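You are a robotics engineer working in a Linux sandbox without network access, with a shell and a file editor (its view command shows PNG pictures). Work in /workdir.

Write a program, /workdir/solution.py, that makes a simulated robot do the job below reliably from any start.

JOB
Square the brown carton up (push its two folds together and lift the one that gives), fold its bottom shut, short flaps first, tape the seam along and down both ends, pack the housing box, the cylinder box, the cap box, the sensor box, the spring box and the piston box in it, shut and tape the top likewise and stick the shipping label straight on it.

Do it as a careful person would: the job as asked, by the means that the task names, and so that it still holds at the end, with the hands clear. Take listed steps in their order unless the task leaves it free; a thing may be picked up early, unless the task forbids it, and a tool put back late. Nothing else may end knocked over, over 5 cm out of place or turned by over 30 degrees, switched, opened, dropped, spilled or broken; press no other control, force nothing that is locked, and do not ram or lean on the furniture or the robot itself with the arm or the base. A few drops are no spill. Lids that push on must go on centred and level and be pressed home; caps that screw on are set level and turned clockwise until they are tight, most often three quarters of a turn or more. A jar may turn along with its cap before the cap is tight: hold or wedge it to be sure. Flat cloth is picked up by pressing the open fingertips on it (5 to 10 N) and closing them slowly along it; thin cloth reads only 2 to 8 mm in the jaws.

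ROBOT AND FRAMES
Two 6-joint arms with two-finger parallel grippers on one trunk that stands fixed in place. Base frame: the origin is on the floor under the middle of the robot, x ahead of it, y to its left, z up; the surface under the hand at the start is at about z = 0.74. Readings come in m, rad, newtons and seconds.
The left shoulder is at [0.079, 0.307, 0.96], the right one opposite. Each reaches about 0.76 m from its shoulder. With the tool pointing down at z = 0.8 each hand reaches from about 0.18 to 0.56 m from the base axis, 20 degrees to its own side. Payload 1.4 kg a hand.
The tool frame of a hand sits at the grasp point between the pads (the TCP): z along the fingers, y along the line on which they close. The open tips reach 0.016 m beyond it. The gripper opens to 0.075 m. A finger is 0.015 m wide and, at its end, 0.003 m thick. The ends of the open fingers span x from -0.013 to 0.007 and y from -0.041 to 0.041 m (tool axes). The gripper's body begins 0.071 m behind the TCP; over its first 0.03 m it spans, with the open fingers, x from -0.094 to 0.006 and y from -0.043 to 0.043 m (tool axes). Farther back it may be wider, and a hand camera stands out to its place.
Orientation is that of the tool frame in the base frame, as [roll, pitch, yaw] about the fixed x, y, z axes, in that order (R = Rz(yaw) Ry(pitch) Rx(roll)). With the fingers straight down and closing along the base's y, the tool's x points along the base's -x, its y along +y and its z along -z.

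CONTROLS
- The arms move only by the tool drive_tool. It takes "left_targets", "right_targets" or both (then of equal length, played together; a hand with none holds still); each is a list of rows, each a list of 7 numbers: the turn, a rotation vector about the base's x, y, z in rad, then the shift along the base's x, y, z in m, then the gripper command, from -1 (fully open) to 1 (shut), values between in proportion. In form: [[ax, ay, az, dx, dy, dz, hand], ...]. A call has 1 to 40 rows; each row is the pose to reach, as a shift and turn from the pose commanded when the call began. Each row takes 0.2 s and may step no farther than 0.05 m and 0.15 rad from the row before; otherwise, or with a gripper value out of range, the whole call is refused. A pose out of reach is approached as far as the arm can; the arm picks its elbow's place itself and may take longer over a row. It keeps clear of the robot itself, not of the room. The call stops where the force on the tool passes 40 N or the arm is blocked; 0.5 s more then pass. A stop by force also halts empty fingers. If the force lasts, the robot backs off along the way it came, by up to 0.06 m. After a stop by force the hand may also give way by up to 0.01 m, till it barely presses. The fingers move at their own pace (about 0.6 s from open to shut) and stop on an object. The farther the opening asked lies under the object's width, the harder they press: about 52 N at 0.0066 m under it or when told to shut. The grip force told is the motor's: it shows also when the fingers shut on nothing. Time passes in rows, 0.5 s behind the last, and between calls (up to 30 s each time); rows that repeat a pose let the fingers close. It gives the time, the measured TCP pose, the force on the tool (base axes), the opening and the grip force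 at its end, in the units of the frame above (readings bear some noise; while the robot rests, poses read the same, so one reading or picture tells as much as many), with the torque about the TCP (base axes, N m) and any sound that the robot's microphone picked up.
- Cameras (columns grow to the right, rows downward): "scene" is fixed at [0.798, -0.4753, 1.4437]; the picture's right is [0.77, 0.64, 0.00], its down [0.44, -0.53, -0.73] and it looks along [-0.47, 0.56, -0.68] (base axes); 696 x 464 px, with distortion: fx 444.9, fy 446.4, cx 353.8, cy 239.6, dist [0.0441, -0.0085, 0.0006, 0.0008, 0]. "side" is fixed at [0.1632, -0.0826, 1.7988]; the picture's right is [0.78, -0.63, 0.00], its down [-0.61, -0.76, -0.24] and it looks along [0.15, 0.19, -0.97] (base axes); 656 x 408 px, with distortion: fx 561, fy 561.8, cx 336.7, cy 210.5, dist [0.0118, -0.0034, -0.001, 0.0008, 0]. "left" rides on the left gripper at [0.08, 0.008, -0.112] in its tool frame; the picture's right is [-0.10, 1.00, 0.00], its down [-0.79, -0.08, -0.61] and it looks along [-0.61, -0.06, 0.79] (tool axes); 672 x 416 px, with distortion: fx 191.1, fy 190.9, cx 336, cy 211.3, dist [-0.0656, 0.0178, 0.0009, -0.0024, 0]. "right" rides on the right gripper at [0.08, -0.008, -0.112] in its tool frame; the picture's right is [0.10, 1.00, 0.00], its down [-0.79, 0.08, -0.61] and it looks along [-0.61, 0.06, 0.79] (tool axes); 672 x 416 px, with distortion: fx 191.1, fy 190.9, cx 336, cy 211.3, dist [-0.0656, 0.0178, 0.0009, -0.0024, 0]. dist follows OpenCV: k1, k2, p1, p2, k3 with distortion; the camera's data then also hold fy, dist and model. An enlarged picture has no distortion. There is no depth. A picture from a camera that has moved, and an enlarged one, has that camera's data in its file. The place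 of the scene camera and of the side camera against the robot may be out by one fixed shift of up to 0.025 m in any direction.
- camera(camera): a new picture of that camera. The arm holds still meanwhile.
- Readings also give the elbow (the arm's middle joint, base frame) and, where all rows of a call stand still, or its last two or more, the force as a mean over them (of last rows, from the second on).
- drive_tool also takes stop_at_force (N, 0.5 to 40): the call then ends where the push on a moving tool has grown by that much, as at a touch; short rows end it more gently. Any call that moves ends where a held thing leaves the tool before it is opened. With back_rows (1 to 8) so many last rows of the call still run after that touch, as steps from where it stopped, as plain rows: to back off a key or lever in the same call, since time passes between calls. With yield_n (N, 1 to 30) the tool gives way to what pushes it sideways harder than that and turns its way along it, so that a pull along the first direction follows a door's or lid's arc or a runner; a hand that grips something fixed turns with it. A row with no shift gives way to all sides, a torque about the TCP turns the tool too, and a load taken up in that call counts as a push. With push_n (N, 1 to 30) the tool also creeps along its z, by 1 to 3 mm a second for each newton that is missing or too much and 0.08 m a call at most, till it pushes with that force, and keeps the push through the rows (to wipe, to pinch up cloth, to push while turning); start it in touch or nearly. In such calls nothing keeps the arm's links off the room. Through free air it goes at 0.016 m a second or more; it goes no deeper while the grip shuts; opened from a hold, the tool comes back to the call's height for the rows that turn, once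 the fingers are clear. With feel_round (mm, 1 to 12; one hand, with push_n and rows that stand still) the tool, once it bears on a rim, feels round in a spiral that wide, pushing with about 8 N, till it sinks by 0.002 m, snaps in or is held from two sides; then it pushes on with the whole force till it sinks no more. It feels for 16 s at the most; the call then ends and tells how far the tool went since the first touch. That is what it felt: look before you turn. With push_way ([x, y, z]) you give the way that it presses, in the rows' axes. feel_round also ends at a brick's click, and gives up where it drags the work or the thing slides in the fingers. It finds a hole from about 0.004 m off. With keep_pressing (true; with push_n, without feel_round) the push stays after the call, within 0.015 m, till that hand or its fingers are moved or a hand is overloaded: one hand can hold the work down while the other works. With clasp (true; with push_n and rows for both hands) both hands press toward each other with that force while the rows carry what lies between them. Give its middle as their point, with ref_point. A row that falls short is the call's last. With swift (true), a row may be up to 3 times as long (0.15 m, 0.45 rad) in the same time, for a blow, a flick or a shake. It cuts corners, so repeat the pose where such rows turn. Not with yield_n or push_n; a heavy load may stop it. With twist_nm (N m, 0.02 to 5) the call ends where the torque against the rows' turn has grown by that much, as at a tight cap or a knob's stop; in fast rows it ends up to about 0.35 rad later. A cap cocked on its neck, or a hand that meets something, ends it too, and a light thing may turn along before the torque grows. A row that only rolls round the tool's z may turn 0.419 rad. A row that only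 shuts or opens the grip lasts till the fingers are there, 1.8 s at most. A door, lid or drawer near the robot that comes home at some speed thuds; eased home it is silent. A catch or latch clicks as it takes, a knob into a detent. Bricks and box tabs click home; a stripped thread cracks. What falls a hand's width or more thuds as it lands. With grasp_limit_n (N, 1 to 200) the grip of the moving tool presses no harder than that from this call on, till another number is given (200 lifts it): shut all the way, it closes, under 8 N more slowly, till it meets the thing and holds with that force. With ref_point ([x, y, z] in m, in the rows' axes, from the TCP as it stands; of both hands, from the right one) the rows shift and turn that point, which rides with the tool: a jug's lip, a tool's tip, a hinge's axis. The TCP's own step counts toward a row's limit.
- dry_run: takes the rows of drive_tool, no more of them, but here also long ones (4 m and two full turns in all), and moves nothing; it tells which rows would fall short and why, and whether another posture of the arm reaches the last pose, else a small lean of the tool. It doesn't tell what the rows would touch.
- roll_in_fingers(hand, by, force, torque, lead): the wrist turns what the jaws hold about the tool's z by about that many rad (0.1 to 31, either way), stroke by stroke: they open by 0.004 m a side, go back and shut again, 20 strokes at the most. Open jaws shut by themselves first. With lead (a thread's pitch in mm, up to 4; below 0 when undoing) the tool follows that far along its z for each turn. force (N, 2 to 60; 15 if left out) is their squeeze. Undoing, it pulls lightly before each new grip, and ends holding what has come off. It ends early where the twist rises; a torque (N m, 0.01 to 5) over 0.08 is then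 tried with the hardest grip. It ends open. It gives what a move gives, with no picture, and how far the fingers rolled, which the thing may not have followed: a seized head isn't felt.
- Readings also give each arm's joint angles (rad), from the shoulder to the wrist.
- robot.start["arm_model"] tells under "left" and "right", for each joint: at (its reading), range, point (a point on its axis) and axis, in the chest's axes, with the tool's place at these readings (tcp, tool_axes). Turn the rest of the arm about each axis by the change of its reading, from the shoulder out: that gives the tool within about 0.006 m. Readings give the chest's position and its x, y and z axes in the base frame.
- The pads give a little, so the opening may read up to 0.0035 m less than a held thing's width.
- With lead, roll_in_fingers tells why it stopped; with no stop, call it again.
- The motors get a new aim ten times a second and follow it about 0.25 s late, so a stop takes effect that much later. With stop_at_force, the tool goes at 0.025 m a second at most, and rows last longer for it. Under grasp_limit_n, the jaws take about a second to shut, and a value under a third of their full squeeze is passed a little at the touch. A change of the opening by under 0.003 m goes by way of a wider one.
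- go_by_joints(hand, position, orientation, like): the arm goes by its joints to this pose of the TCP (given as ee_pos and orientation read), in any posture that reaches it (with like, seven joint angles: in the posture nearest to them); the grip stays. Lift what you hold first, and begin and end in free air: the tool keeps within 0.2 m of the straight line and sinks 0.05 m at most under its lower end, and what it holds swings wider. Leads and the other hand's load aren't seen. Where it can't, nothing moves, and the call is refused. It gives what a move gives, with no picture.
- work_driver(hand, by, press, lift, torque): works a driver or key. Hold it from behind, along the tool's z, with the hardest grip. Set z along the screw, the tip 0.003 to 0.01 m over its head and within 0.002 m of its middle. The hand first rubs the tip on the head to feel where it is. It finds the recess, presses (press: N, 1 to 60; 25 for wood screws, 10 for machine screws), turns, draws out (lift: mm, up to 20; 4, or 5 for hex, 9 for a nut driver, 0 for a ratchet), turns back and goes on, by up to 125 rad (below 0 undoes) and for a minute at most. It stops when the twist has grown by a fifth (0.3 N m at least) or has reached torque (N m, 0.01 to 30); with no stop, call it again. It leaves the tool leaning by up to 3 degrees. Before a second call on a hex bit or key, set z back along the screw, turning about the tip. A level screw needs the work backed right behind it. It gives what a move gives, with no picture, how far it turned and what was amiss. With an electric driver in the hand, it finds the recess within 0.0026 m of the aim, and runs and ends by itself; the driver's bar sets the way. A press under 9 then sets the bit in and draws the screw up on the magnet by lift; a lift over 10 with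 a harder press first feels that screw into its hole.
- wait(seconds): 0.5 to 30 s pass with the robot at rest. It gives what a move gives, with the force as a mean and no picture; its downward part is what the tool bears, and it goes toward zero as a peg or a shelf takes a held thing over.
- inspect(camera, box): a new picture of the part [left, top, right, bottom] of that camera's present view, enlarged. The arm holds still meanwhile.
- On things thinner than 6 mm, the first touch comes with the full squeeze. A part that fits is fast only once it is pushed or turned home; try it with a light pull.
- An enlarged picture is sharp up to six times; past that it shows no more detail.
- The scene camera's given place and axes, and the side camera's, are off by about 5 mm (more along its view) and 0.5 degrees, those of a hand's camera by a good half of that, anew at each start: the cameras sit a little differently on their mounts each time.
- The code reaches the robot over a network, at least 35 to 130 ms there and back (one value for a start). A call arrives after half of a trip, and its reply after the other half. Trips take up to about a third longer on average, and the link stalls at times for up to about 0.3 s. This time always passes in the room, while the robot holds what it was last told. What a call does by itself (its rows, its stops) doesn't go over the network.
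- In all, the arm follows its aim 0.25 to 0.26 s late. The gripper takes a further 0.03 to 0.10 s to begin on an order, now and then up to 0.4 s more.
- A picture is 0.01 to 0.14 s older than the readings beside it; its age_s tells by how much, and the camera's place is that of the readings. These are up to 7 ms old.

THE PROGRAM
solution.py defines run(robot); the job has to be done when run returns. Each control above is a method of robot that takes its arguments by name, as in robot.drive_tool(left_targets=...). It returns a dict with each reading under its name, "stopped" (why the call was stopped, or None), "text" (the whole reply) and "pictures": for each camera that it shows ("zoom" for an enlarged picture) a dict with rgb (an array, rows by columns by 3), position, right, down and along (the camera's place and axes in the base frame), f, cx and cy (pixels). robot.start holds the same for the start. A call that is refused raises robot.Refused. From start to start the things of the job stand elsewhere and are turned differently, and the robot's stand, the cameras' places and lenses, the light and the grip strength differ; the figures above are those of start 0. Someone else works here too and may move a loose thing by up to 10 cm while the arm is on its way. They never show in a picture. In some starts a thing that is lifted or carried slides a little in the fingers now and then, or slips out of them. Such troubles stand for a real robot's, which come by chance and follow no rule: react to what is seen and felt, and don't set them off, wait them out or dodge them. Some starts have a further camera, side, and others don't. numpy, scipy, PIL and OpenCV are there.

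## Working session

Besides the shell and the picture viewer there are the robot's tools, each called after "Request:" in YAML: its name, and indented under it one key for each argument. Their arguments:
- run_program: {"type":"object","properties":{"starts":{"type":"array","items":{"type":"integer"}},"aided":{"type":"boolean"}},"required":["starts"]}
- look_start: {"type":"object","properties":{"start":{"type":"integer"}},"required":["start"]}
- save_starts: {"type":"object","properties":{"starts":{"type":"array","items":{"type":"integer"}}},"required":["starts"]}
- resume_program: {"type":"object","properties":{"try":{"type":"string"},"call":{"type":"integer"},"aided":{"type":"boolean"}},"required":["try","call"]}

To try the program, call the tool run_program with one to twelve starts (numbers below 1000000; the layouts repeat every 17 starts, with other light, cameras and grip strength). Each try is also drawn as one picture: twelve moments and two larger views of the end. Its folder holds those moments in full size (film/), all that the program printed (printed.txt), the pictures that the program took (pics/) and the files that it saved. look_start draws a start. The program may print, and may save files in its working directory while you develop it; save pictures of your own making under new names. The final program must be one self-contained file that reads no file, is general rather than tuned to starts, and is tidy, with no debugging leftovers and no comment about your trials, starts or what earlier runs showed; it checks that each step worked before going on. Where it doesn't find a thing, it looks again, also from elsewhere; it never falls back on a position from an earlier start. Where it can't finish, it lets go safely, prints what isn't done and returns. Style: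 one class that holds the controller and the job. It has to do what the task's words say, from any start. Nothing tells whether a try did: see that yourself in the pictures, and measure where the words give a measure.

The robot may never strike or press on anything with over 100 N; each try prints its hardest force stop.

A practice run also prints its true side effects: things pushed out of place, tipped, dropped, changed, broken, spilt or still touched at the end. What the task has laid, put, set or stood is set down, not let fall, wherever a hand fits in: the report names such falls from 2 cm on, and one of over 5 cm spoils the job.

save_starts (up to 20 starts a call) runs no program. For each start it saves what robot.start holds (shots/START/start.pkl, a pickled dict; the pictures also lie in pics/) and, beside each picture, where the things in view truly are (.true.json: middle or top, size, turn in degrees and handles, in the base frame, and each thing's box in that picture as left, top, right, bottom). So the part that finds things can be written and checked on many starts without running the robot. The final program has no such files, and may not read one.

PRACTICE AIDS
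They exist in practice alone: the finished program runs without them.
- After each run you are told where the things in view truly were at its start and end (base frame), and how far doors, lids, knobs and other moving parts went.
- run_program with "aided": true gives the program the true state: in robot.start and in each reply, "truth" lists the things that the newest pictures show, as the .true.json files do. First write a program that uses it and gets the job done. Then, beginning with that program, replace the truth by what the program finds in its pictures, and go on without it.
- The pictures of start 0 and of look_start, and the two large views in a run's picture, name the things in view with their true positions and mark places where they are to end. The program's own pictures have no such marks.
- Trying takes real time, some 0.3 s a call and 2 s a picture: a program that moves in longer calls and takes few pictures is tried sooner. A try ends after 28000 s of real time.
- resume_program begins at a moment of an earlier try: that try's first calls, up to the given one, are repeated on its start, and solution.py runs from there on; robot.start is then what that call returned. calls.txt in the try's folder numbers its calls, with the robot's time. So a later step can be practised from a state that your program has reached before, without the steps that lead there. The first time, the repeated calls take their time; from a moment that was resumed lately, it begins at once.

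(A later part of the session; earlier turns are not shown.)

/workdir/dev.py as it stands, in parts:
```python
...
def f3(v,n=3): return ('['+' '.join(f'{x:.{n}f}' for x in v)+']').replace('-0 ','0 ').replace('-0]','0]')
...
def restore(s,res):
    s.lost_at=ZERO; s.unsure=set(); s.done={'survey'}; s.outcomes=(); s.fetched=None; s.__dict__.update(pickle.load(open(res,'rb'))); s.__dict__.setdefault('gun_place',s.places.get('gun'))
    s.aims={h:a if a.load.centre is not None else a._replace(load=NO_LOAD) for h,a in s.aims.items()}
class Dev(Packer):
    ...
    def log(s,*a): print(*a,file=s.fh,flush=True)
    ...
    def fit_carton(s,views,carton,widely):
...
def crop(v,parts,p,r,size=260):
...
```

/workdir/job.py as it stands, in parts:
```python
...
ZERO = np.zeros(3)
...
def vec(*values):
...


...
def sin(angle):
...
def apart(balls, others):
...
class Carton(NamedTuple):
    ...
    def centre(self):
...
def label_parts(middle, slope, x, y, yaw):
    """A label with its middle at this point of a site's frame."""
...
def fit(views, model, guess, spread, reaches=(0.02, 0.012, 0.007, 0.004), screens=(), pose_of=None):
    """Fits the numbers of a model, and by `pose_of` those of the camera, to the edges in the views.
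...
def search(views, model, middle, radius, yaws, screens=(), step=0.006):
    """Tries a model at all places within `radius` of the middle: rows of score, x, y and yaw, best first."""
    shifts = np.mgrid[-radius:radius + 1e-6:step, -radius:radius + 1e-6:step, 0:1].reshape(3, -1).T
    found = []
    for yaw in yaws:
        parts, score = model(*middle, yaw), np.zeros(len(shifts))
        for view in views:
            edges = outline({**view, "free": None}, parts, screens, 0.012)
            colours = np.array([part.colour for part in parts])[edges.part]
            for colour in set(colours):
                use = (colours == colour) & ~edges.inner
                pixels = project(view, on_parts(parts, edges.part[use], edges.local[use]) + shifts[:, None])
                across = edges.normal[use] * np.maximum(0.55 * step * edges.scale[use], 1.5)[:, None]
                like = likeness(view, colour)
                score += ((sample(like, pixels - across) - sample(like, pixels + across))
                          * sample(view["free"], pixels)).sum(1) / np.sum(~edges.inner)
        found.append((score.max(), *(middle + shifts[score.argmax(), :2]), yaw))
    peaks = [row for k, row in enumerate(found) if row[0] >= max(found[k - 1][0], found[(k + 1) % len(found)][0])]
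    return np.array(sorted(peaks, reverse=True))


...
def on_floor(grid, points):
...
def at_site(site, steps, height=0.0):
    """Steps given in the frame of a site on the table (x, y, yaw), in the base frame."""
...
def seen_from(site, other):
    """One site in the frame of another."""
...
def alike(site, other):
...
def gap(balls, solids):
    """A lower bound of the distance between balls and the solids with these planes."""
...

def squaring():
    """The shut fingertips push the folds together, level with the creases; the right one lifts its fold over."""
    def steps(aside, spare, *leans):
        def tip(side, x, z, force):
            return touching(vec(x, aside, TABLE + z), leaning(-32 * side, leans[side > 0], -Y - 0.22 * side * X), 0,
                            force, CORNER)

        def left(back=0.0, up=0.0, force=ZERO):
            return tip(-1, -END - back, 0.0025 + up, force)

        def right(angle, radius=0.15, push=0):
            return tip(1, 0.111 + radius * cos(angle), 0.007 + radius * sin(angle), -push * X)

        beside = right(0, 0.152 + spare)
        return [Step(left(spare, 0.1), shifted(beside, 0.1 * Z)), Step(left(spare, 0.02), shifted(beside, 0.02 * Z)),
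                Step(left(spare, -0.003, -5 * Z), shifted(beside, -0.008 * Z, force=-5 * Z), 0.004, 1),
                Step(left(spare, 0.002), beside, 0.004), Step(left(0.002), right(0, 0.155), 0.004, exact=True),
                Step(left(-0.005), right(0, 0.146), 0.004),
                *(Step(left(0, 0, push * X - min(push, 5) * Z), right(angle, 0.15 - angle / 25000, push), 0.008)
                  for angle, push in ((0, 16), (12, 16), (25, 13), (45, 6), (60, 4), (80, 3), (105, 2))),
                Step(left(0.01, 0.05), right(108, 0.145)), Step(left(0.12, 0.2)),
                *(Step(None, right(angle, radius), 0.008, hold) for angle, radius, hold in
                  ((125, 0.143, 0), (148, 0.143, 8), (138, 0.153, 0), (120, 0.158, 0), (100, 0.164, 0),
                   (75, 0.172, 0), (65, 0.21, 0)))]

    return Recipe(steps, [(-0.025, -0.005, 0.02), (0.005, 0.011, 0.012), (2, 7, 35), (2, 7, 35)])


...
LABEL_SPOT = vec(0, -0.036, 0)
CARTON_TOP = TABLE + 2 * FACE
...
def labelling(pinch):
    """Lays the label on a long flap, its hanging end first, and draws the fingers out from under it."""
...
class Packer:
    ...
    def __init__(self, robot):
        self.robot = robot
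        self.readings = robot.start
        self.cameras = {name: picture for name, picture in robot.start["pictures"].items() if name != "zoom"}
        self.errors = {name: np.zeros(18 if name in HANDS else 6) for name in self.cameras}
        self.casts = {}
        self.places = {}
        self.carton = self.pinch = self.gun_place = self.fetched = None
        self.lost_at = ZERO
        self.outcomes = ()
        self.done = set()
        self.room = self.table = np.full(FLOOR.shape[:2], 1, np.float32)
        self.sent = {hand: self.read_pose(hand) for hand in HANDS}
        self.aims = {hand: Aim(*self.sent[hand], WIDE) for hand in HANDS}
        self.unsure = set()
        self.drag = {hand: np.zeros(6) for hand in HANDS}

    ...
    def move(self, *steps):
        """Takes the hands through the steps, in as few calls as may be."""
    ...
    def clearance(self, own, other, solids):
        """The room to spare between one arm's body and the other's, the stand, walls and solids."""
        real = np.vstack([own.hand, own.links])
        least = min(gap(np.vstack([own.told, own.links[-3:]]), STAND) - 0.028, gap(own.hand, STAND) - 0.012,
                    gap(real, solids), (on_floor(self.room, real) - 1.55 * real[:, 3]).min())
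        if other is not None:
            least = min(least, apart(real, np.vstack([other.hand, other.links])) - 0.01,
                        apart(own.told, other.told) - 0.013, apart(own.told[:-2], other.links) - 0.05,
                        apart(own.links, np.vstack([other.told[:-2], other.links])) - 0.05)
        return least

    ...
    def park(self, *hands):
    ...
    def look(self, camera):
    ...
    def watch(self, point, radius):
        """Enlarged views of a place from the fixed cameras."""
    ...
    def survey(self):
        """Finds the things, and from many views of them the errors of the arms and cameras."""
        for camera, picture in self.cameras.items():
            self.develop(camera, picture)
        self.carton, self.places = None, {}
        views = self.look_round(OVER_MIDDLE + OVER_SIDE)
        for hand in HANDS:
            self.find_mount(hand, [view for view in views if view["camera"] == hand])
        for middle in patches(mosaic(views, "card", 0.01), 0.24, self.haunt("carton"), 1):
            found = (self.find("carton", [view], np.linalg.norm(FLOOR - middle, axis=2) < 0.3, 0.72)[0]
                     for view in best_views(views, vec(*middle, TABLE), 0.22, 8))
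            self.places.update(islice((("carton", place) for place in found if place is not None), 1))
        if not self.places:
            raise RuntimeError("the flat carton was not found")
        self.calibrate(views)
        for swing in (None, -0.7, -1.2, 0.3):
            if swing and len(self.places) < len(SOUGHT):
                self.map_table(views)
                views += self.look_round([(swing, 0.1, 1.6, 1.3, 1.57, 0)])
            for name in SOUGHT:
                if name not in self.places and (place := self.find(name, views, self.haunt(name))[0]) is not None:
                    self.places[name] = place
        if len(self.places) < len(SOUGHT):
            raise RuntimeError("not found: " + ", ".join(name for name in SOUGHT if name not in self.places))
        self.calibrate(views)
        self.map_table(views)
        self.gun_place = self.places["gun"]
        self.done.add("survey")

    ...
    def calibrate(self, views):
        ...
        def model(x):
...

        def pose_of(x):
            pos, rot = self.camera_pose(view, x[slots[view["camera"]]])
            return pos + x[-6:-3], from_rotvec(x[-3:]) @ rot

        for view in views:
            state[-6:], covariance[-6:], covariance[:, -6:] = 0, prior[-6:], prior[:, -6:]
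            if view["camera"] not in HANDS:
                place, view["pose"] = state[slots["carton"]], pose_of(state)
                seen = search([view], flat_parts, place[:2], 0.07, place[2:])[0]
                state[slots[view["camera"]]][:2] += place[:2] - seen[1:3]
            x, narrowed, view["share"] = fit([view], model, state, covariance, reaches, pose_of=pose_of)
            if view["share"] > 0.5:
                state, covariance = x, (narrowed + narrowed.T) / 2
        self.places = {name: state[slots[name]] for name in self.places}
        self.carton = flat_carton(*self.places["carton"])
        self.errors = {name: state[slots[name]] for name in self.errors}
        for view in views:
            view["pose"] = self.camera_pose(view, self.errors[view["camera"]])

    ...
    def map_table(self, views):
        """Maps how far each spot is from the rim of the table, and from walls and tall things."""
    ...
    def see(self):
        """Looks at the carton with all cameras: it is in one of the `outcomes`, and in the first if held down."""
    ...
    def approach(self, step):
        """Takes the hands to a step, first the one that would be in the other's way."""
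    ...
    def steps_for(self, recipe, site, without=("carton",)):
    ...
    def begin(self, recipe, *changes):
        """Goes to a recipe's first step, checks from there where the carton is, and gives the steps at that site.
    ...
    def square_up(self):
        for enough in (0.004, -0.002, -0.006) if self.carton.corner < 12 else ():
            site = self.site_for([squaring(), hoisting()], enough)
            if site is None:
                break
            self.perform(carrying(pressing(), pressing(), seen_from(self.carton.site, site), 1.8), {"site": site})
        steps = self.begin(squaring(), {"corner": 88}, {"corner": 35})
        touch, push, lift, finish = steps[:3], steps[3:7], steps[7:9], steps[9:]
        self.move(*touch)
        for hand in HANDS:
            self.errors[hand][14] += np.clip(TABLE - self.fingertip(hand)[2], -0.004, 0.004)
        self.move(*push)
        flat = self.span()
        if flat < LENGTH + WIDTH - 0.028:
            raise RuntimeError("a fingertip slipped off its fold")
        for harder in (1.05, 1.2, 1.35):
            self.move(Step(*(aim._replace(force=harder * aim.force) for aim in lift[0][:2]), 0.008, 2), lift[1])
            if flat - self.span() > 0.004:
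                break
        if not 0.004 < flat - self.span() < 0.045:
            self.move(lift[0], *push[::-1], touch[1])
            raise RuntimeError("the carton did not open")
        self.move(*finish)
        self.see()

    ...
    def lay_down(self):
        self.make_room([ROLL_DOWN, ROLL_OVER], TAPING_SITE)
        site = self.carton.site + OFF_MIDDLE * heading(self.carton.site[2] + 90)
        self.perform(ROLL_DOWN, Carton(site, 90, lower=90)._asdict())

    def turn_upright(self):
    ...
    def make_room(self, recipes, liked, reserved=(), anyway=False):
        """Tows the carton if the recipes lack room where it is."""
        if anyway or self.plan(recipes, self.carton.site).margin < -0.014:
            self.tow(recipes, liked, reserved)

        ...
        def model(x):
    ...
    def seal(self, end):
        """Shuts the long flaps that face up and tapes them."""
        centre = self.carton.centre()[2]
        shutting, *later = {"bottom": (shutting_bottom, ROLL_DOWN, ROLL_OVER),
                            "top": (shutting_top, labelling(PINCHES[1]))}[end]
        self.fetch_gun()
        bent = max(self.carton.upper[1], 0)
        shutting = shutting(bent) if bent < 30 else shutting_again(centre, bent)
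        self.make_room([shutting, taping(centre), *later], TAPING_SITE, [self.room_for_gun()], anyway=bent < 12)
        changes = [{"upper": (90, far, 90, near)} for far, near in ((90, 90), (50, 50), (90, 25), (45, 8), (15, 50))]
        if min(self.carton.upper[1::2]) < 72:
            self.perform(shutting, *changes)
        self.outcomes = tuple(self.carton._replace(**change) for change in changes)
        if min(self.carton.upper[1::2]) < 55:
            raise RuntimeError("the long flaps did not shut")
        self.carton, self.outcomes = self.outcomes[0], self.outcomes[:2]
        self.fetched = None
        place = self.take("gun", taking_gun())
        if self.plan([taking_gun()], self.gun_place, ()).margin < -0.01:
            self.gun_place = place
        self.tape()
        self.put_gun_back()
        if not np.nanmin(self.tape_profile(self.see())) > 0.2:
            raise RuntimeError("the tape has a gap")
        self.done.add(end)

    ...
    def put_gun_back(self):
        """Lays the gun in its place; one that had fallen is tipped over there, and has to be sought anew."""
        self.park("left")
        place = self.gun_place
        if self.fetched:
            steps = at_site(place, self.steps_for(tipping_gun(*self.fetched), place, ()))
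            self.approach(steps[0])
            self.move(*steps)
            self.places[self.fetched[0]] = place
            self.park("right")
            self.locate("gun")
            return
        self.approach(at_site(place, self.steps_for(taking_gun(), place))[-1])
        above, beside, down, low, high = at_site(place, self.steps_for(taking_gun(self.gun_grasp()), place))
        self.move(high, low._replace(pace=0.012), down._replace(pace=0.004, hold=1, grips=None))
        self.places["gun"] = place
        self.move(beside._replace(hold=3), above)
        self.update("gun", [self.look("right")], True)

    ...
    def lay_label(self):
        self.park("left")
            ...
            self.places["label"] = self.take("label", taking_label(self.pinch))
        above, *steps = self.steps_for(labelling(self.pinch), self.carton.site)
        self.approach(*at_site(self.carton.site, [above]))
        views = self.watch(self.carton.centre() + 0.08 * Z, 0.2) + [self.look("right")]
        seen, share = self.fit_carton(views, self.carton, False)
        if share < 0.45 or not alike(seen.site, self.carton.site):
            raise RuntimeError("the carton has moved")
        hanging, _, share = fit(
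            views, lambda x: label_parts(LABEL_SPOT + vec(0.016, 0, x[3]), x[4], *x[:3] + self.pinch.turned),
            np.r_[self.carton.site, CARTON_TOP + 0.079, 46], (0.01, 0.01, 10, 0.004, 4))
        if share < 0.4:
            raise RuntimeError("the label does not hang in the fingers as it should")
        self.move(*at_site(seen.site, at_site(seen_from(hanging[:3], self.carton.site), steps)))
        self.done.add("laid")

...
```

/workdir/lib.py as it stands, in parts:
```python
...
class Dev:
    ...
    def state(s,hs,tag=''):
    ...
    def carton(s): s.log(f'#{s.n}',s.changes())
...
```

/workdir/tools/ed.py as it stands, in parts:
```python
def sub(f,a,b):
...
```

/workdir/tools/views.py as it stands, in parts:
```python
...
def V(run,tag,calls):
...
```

View /workdir/v/a.png

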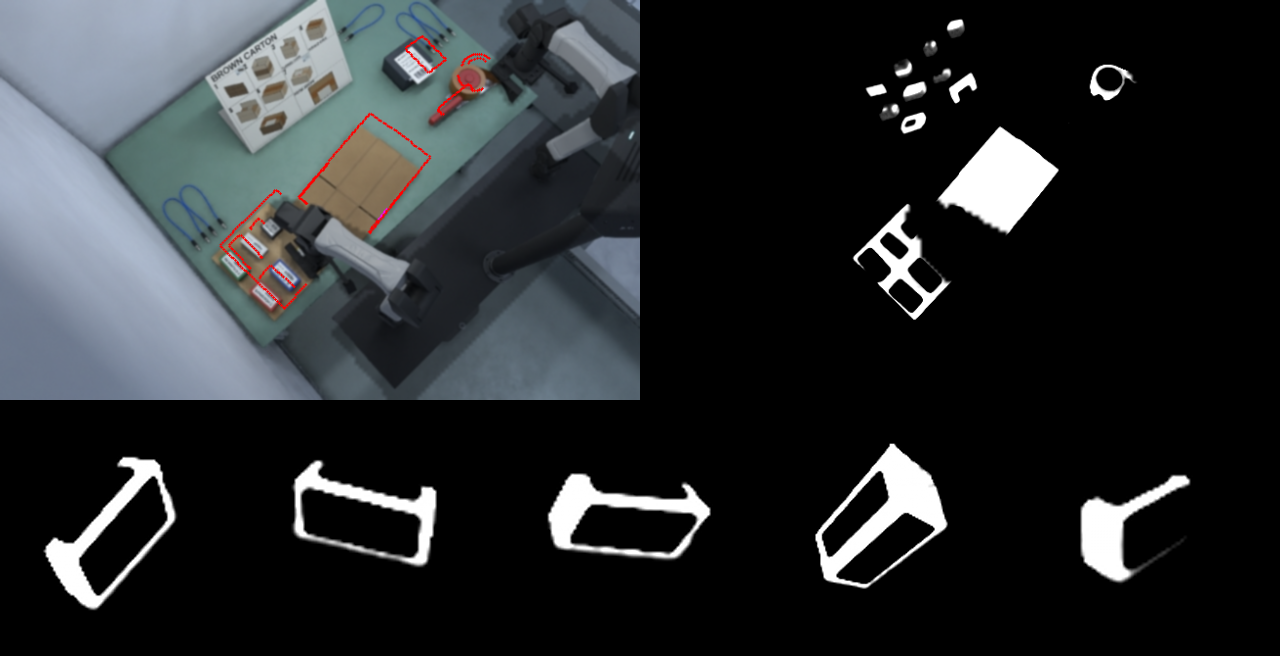

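```bash
cd /workdir; python3 - <<'E'
import sys; sys.path.insert(0,'tools')
from ed import *
sub('g_survey',"""                place, view["pose"] = state[slots["carton"]], pose_of(state)
                seen = search([view], flat_parts, place[:2], 0.07, place[2:])[0]
                state[slots[view["camera"]]][:2] += place[:2] - seen[1:3]
""","""                view["pose"], parts = view["given"], model(state)
                seen = search([view], lambda *by: [part._replace(pos=part.pos + by) for part in parts], ZERO[:2],
                              0.054, [0])[0]
                state[slots[view["camera"]]] = np.r_[-seen[1:], ZERO]
""")
sub('g_survey',"""        self.map_table(views)
        self.gun_place = self.places["gun"]
""","""        for view in views:
            if view["camera"] == "side" and view["share"] < 0.5:
                self.cameras.pop("side", None)
        self.map_table(views)
        self.gun_place = self.places["gun"]
""")
sub('f_core',"""                    gap(real, solids), (on_floor(self.room, real) - 1.55 * real[:, 3]).min())
""","""                    apart(own.told[:-2], own.links[:6]) - 0.022, gap(real, solids),
                    (on_floor(self.room, real) - 1.55 * real[:, 3]).min())
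""")
sub('f_core',"""between one arm's body and the other's, the stand, walls and solids.""","""between one arm's body and itself, the other's, the stand, walls and solids.""")
sub('e_moves','''def squaring():
    """The shut fingertips push the folds together, level with the creases; the right one lifts its fold over."""''','''def squaring(raised=0.0):
    """The shut fingertips push the folds together, level with the creases; the right one lifts its fold over."""''')
sub('e_moves',"0.007 + radius * sin(angle), -push * X)","0.0084 + raised + radius * sin(angle), -push * X)")
sub('h_carton',"self.begin(squaring(), ","self.begin(squaring(self.raised), ")
sub('h_carton',"""            raise RuntimeError("a fingertip slipped off its fold")""","""            self.raised -= 0.002
            raise RuntimeError("a fingertip slipped off its fold")""")
sub('h_carton',"""            raise RuntimeError("the carton did not open")""","""            self.raised += 0.0015
            raise RuntimeError("the carton did not open")""")
sub('f_core',"""        self.lost_at = ZERO
""","""        self.raised = 0.0
        self.lost_at = ZERO
""")
sub('h_carton',"self.see())) > 0.2:","self.see())) > 0.075:")
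sub('h_carton',"self.carton.site).margin < -0.014:","self.carton.site).margin < -0.01:")
sub('h_carton',"""        self.approach(*at_site(self.carton.site, [above]))
        views = self.watch(self.carton.centre() + 0.08 * Z, 0.2) + [self.look("right")]
        seen, share = self.fit_carton(views, self.carton, False)
        if share < 0.45 or not alike(seen.site, self.carton.site):
            raise RuntimeError("the carton has moved")
""","""        self.approach(*at_site(site, [above]))
        views = self.see() + [self.look("right")]
        if not alike(site, self.carton.site):
            raise RuntimeError("the carton has moved")
""")
sub('h_carton',"""        above, *steps = self.steps_for(labelling(self.pinch), self.carton.site)
""","""        site = self.carton.site
        above, *steps = self.steps_for(labelling(self.pinch), site)
""")
sub('h_carton',"np.r_[self.carton.site, CARTON_TOP + 0.079, 46]","np.r_[site, CARTON_TOP + 0.079, 46]")
sub('h_carton',"""        self.move(*at_site(seen.site, at_site(seen_from(hanging[:3], self.carton.site), steps)))
""","""        self.park("left")
        self.move(*at_site(self.carton.site, at_site(seen_from(hanging[:3], site), steps)))
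""")
sub('dev.py',"s.lost_at=ZERO;","s.lost_at=ZERO; s.raised=0.;")
E
python3 tools/resurvey.py runs/097_start* runs/094_start*; cat > /tmp/a9.py <<'E'
import sys; sys.path.insert(0,'/workdir/tools')
from views import *
I=[]
for run,tag in (('097_start128','fail392'),('097_start143','lay_label'),('097_start130','lay_label'),('097_start119','lay_label')):
    L=open(f'/workdir/runs/{run}/log.txt').read().split('\n'); i=next(k for k,l in enumerate(L) if 'lay_lab' in l); n=max(int(l.split()[0][1:]) for l in L[:i] if l.startswith('#') and 'approac' in l)
    d,vs=V(run,tag,range(n+1,n+3+('128' not in run))); site=d.carton.site
    m=lambda x: label_parts(LABEL_SPOT + vec(0.016, 0, x[3]), x[4], *x[:3] + d.pinch.turned)
    g=np.r_[site, CARTON_TOP + 0.079, 46]; x,_,sh=fit(vs,m,g, (0.01, 0.01, 10, 0.004, 4)); print(run,d.pinch[:2],f3(x-g),sh,[round(fit([v],m,x,[1e-4]*5)[2],2) for v in vs])
    I+=[crop(v,m(x),m(x)[0].pos,.11,300) for v in (vs[0],vs[-1])]
cv2.imwrite('/workdir/v/a.png',np.vstack([np.hstack(I[:4]),np.hstack(I[4:])]))
E
python3 /tmp/a9.py
```

```text
097_start123 12 err  car[-2 -2 -1] boa[2 2 0] hou[4 0 -1] cyl[12 11 -8] cap[4 1 -1] spr[3 1 -1] pis[1 0 0] sen[2 0 0] gun[-5 0 0] lab[-7 0 -1] 8887688998787787778 [-14 -2 -5] []
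097_start119 13 ok 88787898889988768887 [15 0 29] [0 -18 22] ['side']
097_start127 13 ok 88877889889989988688 [10 0 9] [17 -24 18] ['side']
097_start128 13 ok 8878788868888787777 [3 -7 -2] []
097_start130 14 ok 78776889977878877478 [-6 -10 13] [17 -1 19] ['side']
097_start131 14 err  car[-7 6 0] boa[-7 13 0] hou[-9 7 0] cyl[-9 9 1] cap[-8 7 0] spr[-9 5 1] pis[-8 8 0] sen[-8 8 1] gun[-3 7 0] lab[-6 8 0] 77867998698988887677 [3 -1 11] [-5 -7 19] ['side']
097_start143 13 ok 88887879987878878478 [-15 -9 10] [-2 -18 9] ['side']
097_start132 14 ok 78887888788878877678 [-19 1 2] [-9 -6 15] ['side']
094_start103 13 err  car[4 -3 0] boa[8 3 -1] hou[6 -1 -1] cyl[6 0 -1] cap[7 0 -1] spr[7 1 1] pis[7 3 0] sen[7 2 -1] gun[1 -2 -1] lab[-1 -4 -1] 89887989777988888778 [-6 -10 4] [12 -25 4] ['side']
094_start107 14 ok 7887699877787886748 [7 -10 -14] []
094_start108 13 ok 77877889878888877588 [-8 -16 11] [11 -15 19] ['side']
094_start111 13 ok 88787899777877876589 [3 10 5] [-2 -14 16] ['side']
094_start115 14 ok 88877898777978976588 [-13 -5 17] [2 0 22] ['side']
094_start116 14 err  car[14 -1 0] boa[17 5 0] hou[15 2 0] cyl[16 3 0] cap[15 2 0] spr[17 0 -2] pis[17 3 1] sen[16 3 0] gun[12 0 0] lab[9 0 0] 8888788987898887868 [4 -1 0] []
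094_start117 15 err  car[15 4 0] boa[13 7 1] hou[12 4 2] cyl[11 5 1] cap[11 5 1] spr[13 5 1] pis[10 4 -90] sen[12 7 1] gun[16 4 1] lab[15 5 0] 88877889887978778778 [15 4 16] [-1 -19 16] ['side']
094_start126 14 ok 88987879887879877586 [-19 -13 0] [-9 -24 -8] ['side']
097_start128 (1, -50) [-0.004 -0.002 5.160 -0.000 0.588] 0.2222222222222222 [np.float64(0.67), np.float64(0.0)]
097_start143 (1, -50) [-0.006 -0.010 0.971 -0.003 0.323] 0.6 [np.float64(0.0), np.float64(0.79), np.float64(0.14)]
097_start130 (-1, 0) [0.000 0.001 0.334 0.000 0.112] 0.55 [np.float64(0.91), np.float64(0.24), np.float64(0.23)]
097_start119 (-1, 12) [-0.001 -0.007 -0.115 -0.002 1.049] 0.6376811594202898 [np.float64(0.74), np.float64(0.5), np.float64(0.26)]
```

View /workdir/v/a.png

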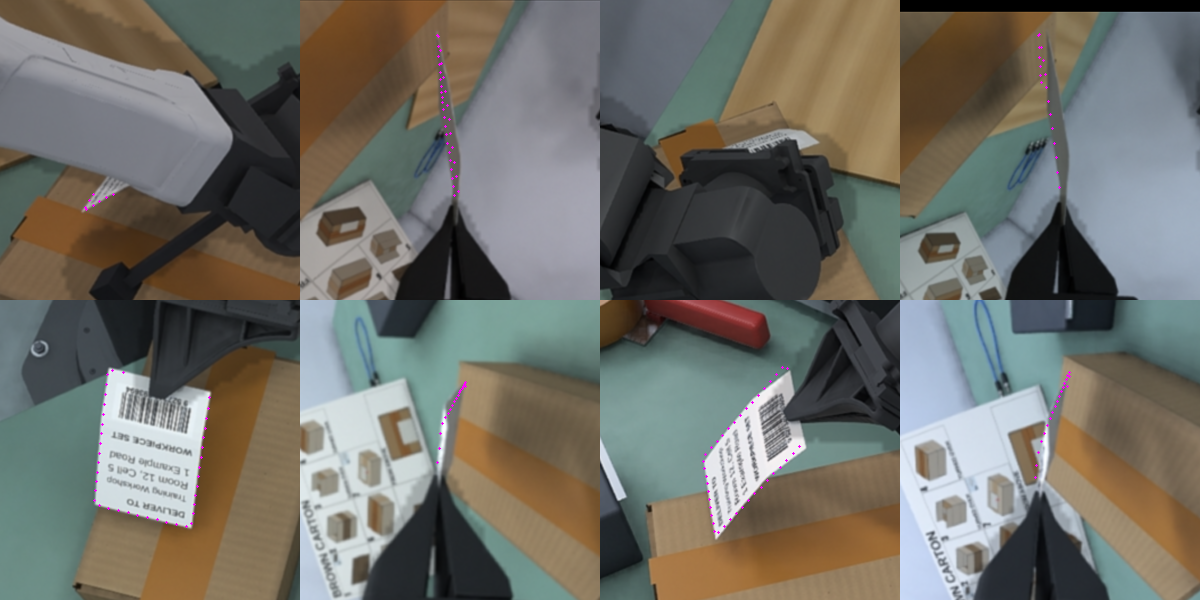

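```bash
cd /workdir; ls; wc -l src/*.py; python3 tools/lint.py x
```

```text
__pycache__
dev.py
job.py
lib.py
pics
runs
shots
solution.py
src
start0
tools
v
   101 src/a_geom.py
   105 src/b_arm.py
   466 src/c_vision.py
   124 src/d_aims.py
   528 src/e_moves.py
   369 src/f_core.py
   124 src/g_survey.py
   386 src/h_carton.py
    69 src/i_job.py
  2272 total
undefined: set() {'site', 'lying', 'upper', 'lower', 'corner'} 2273 lines
unused: ['__init__']
long: []
```

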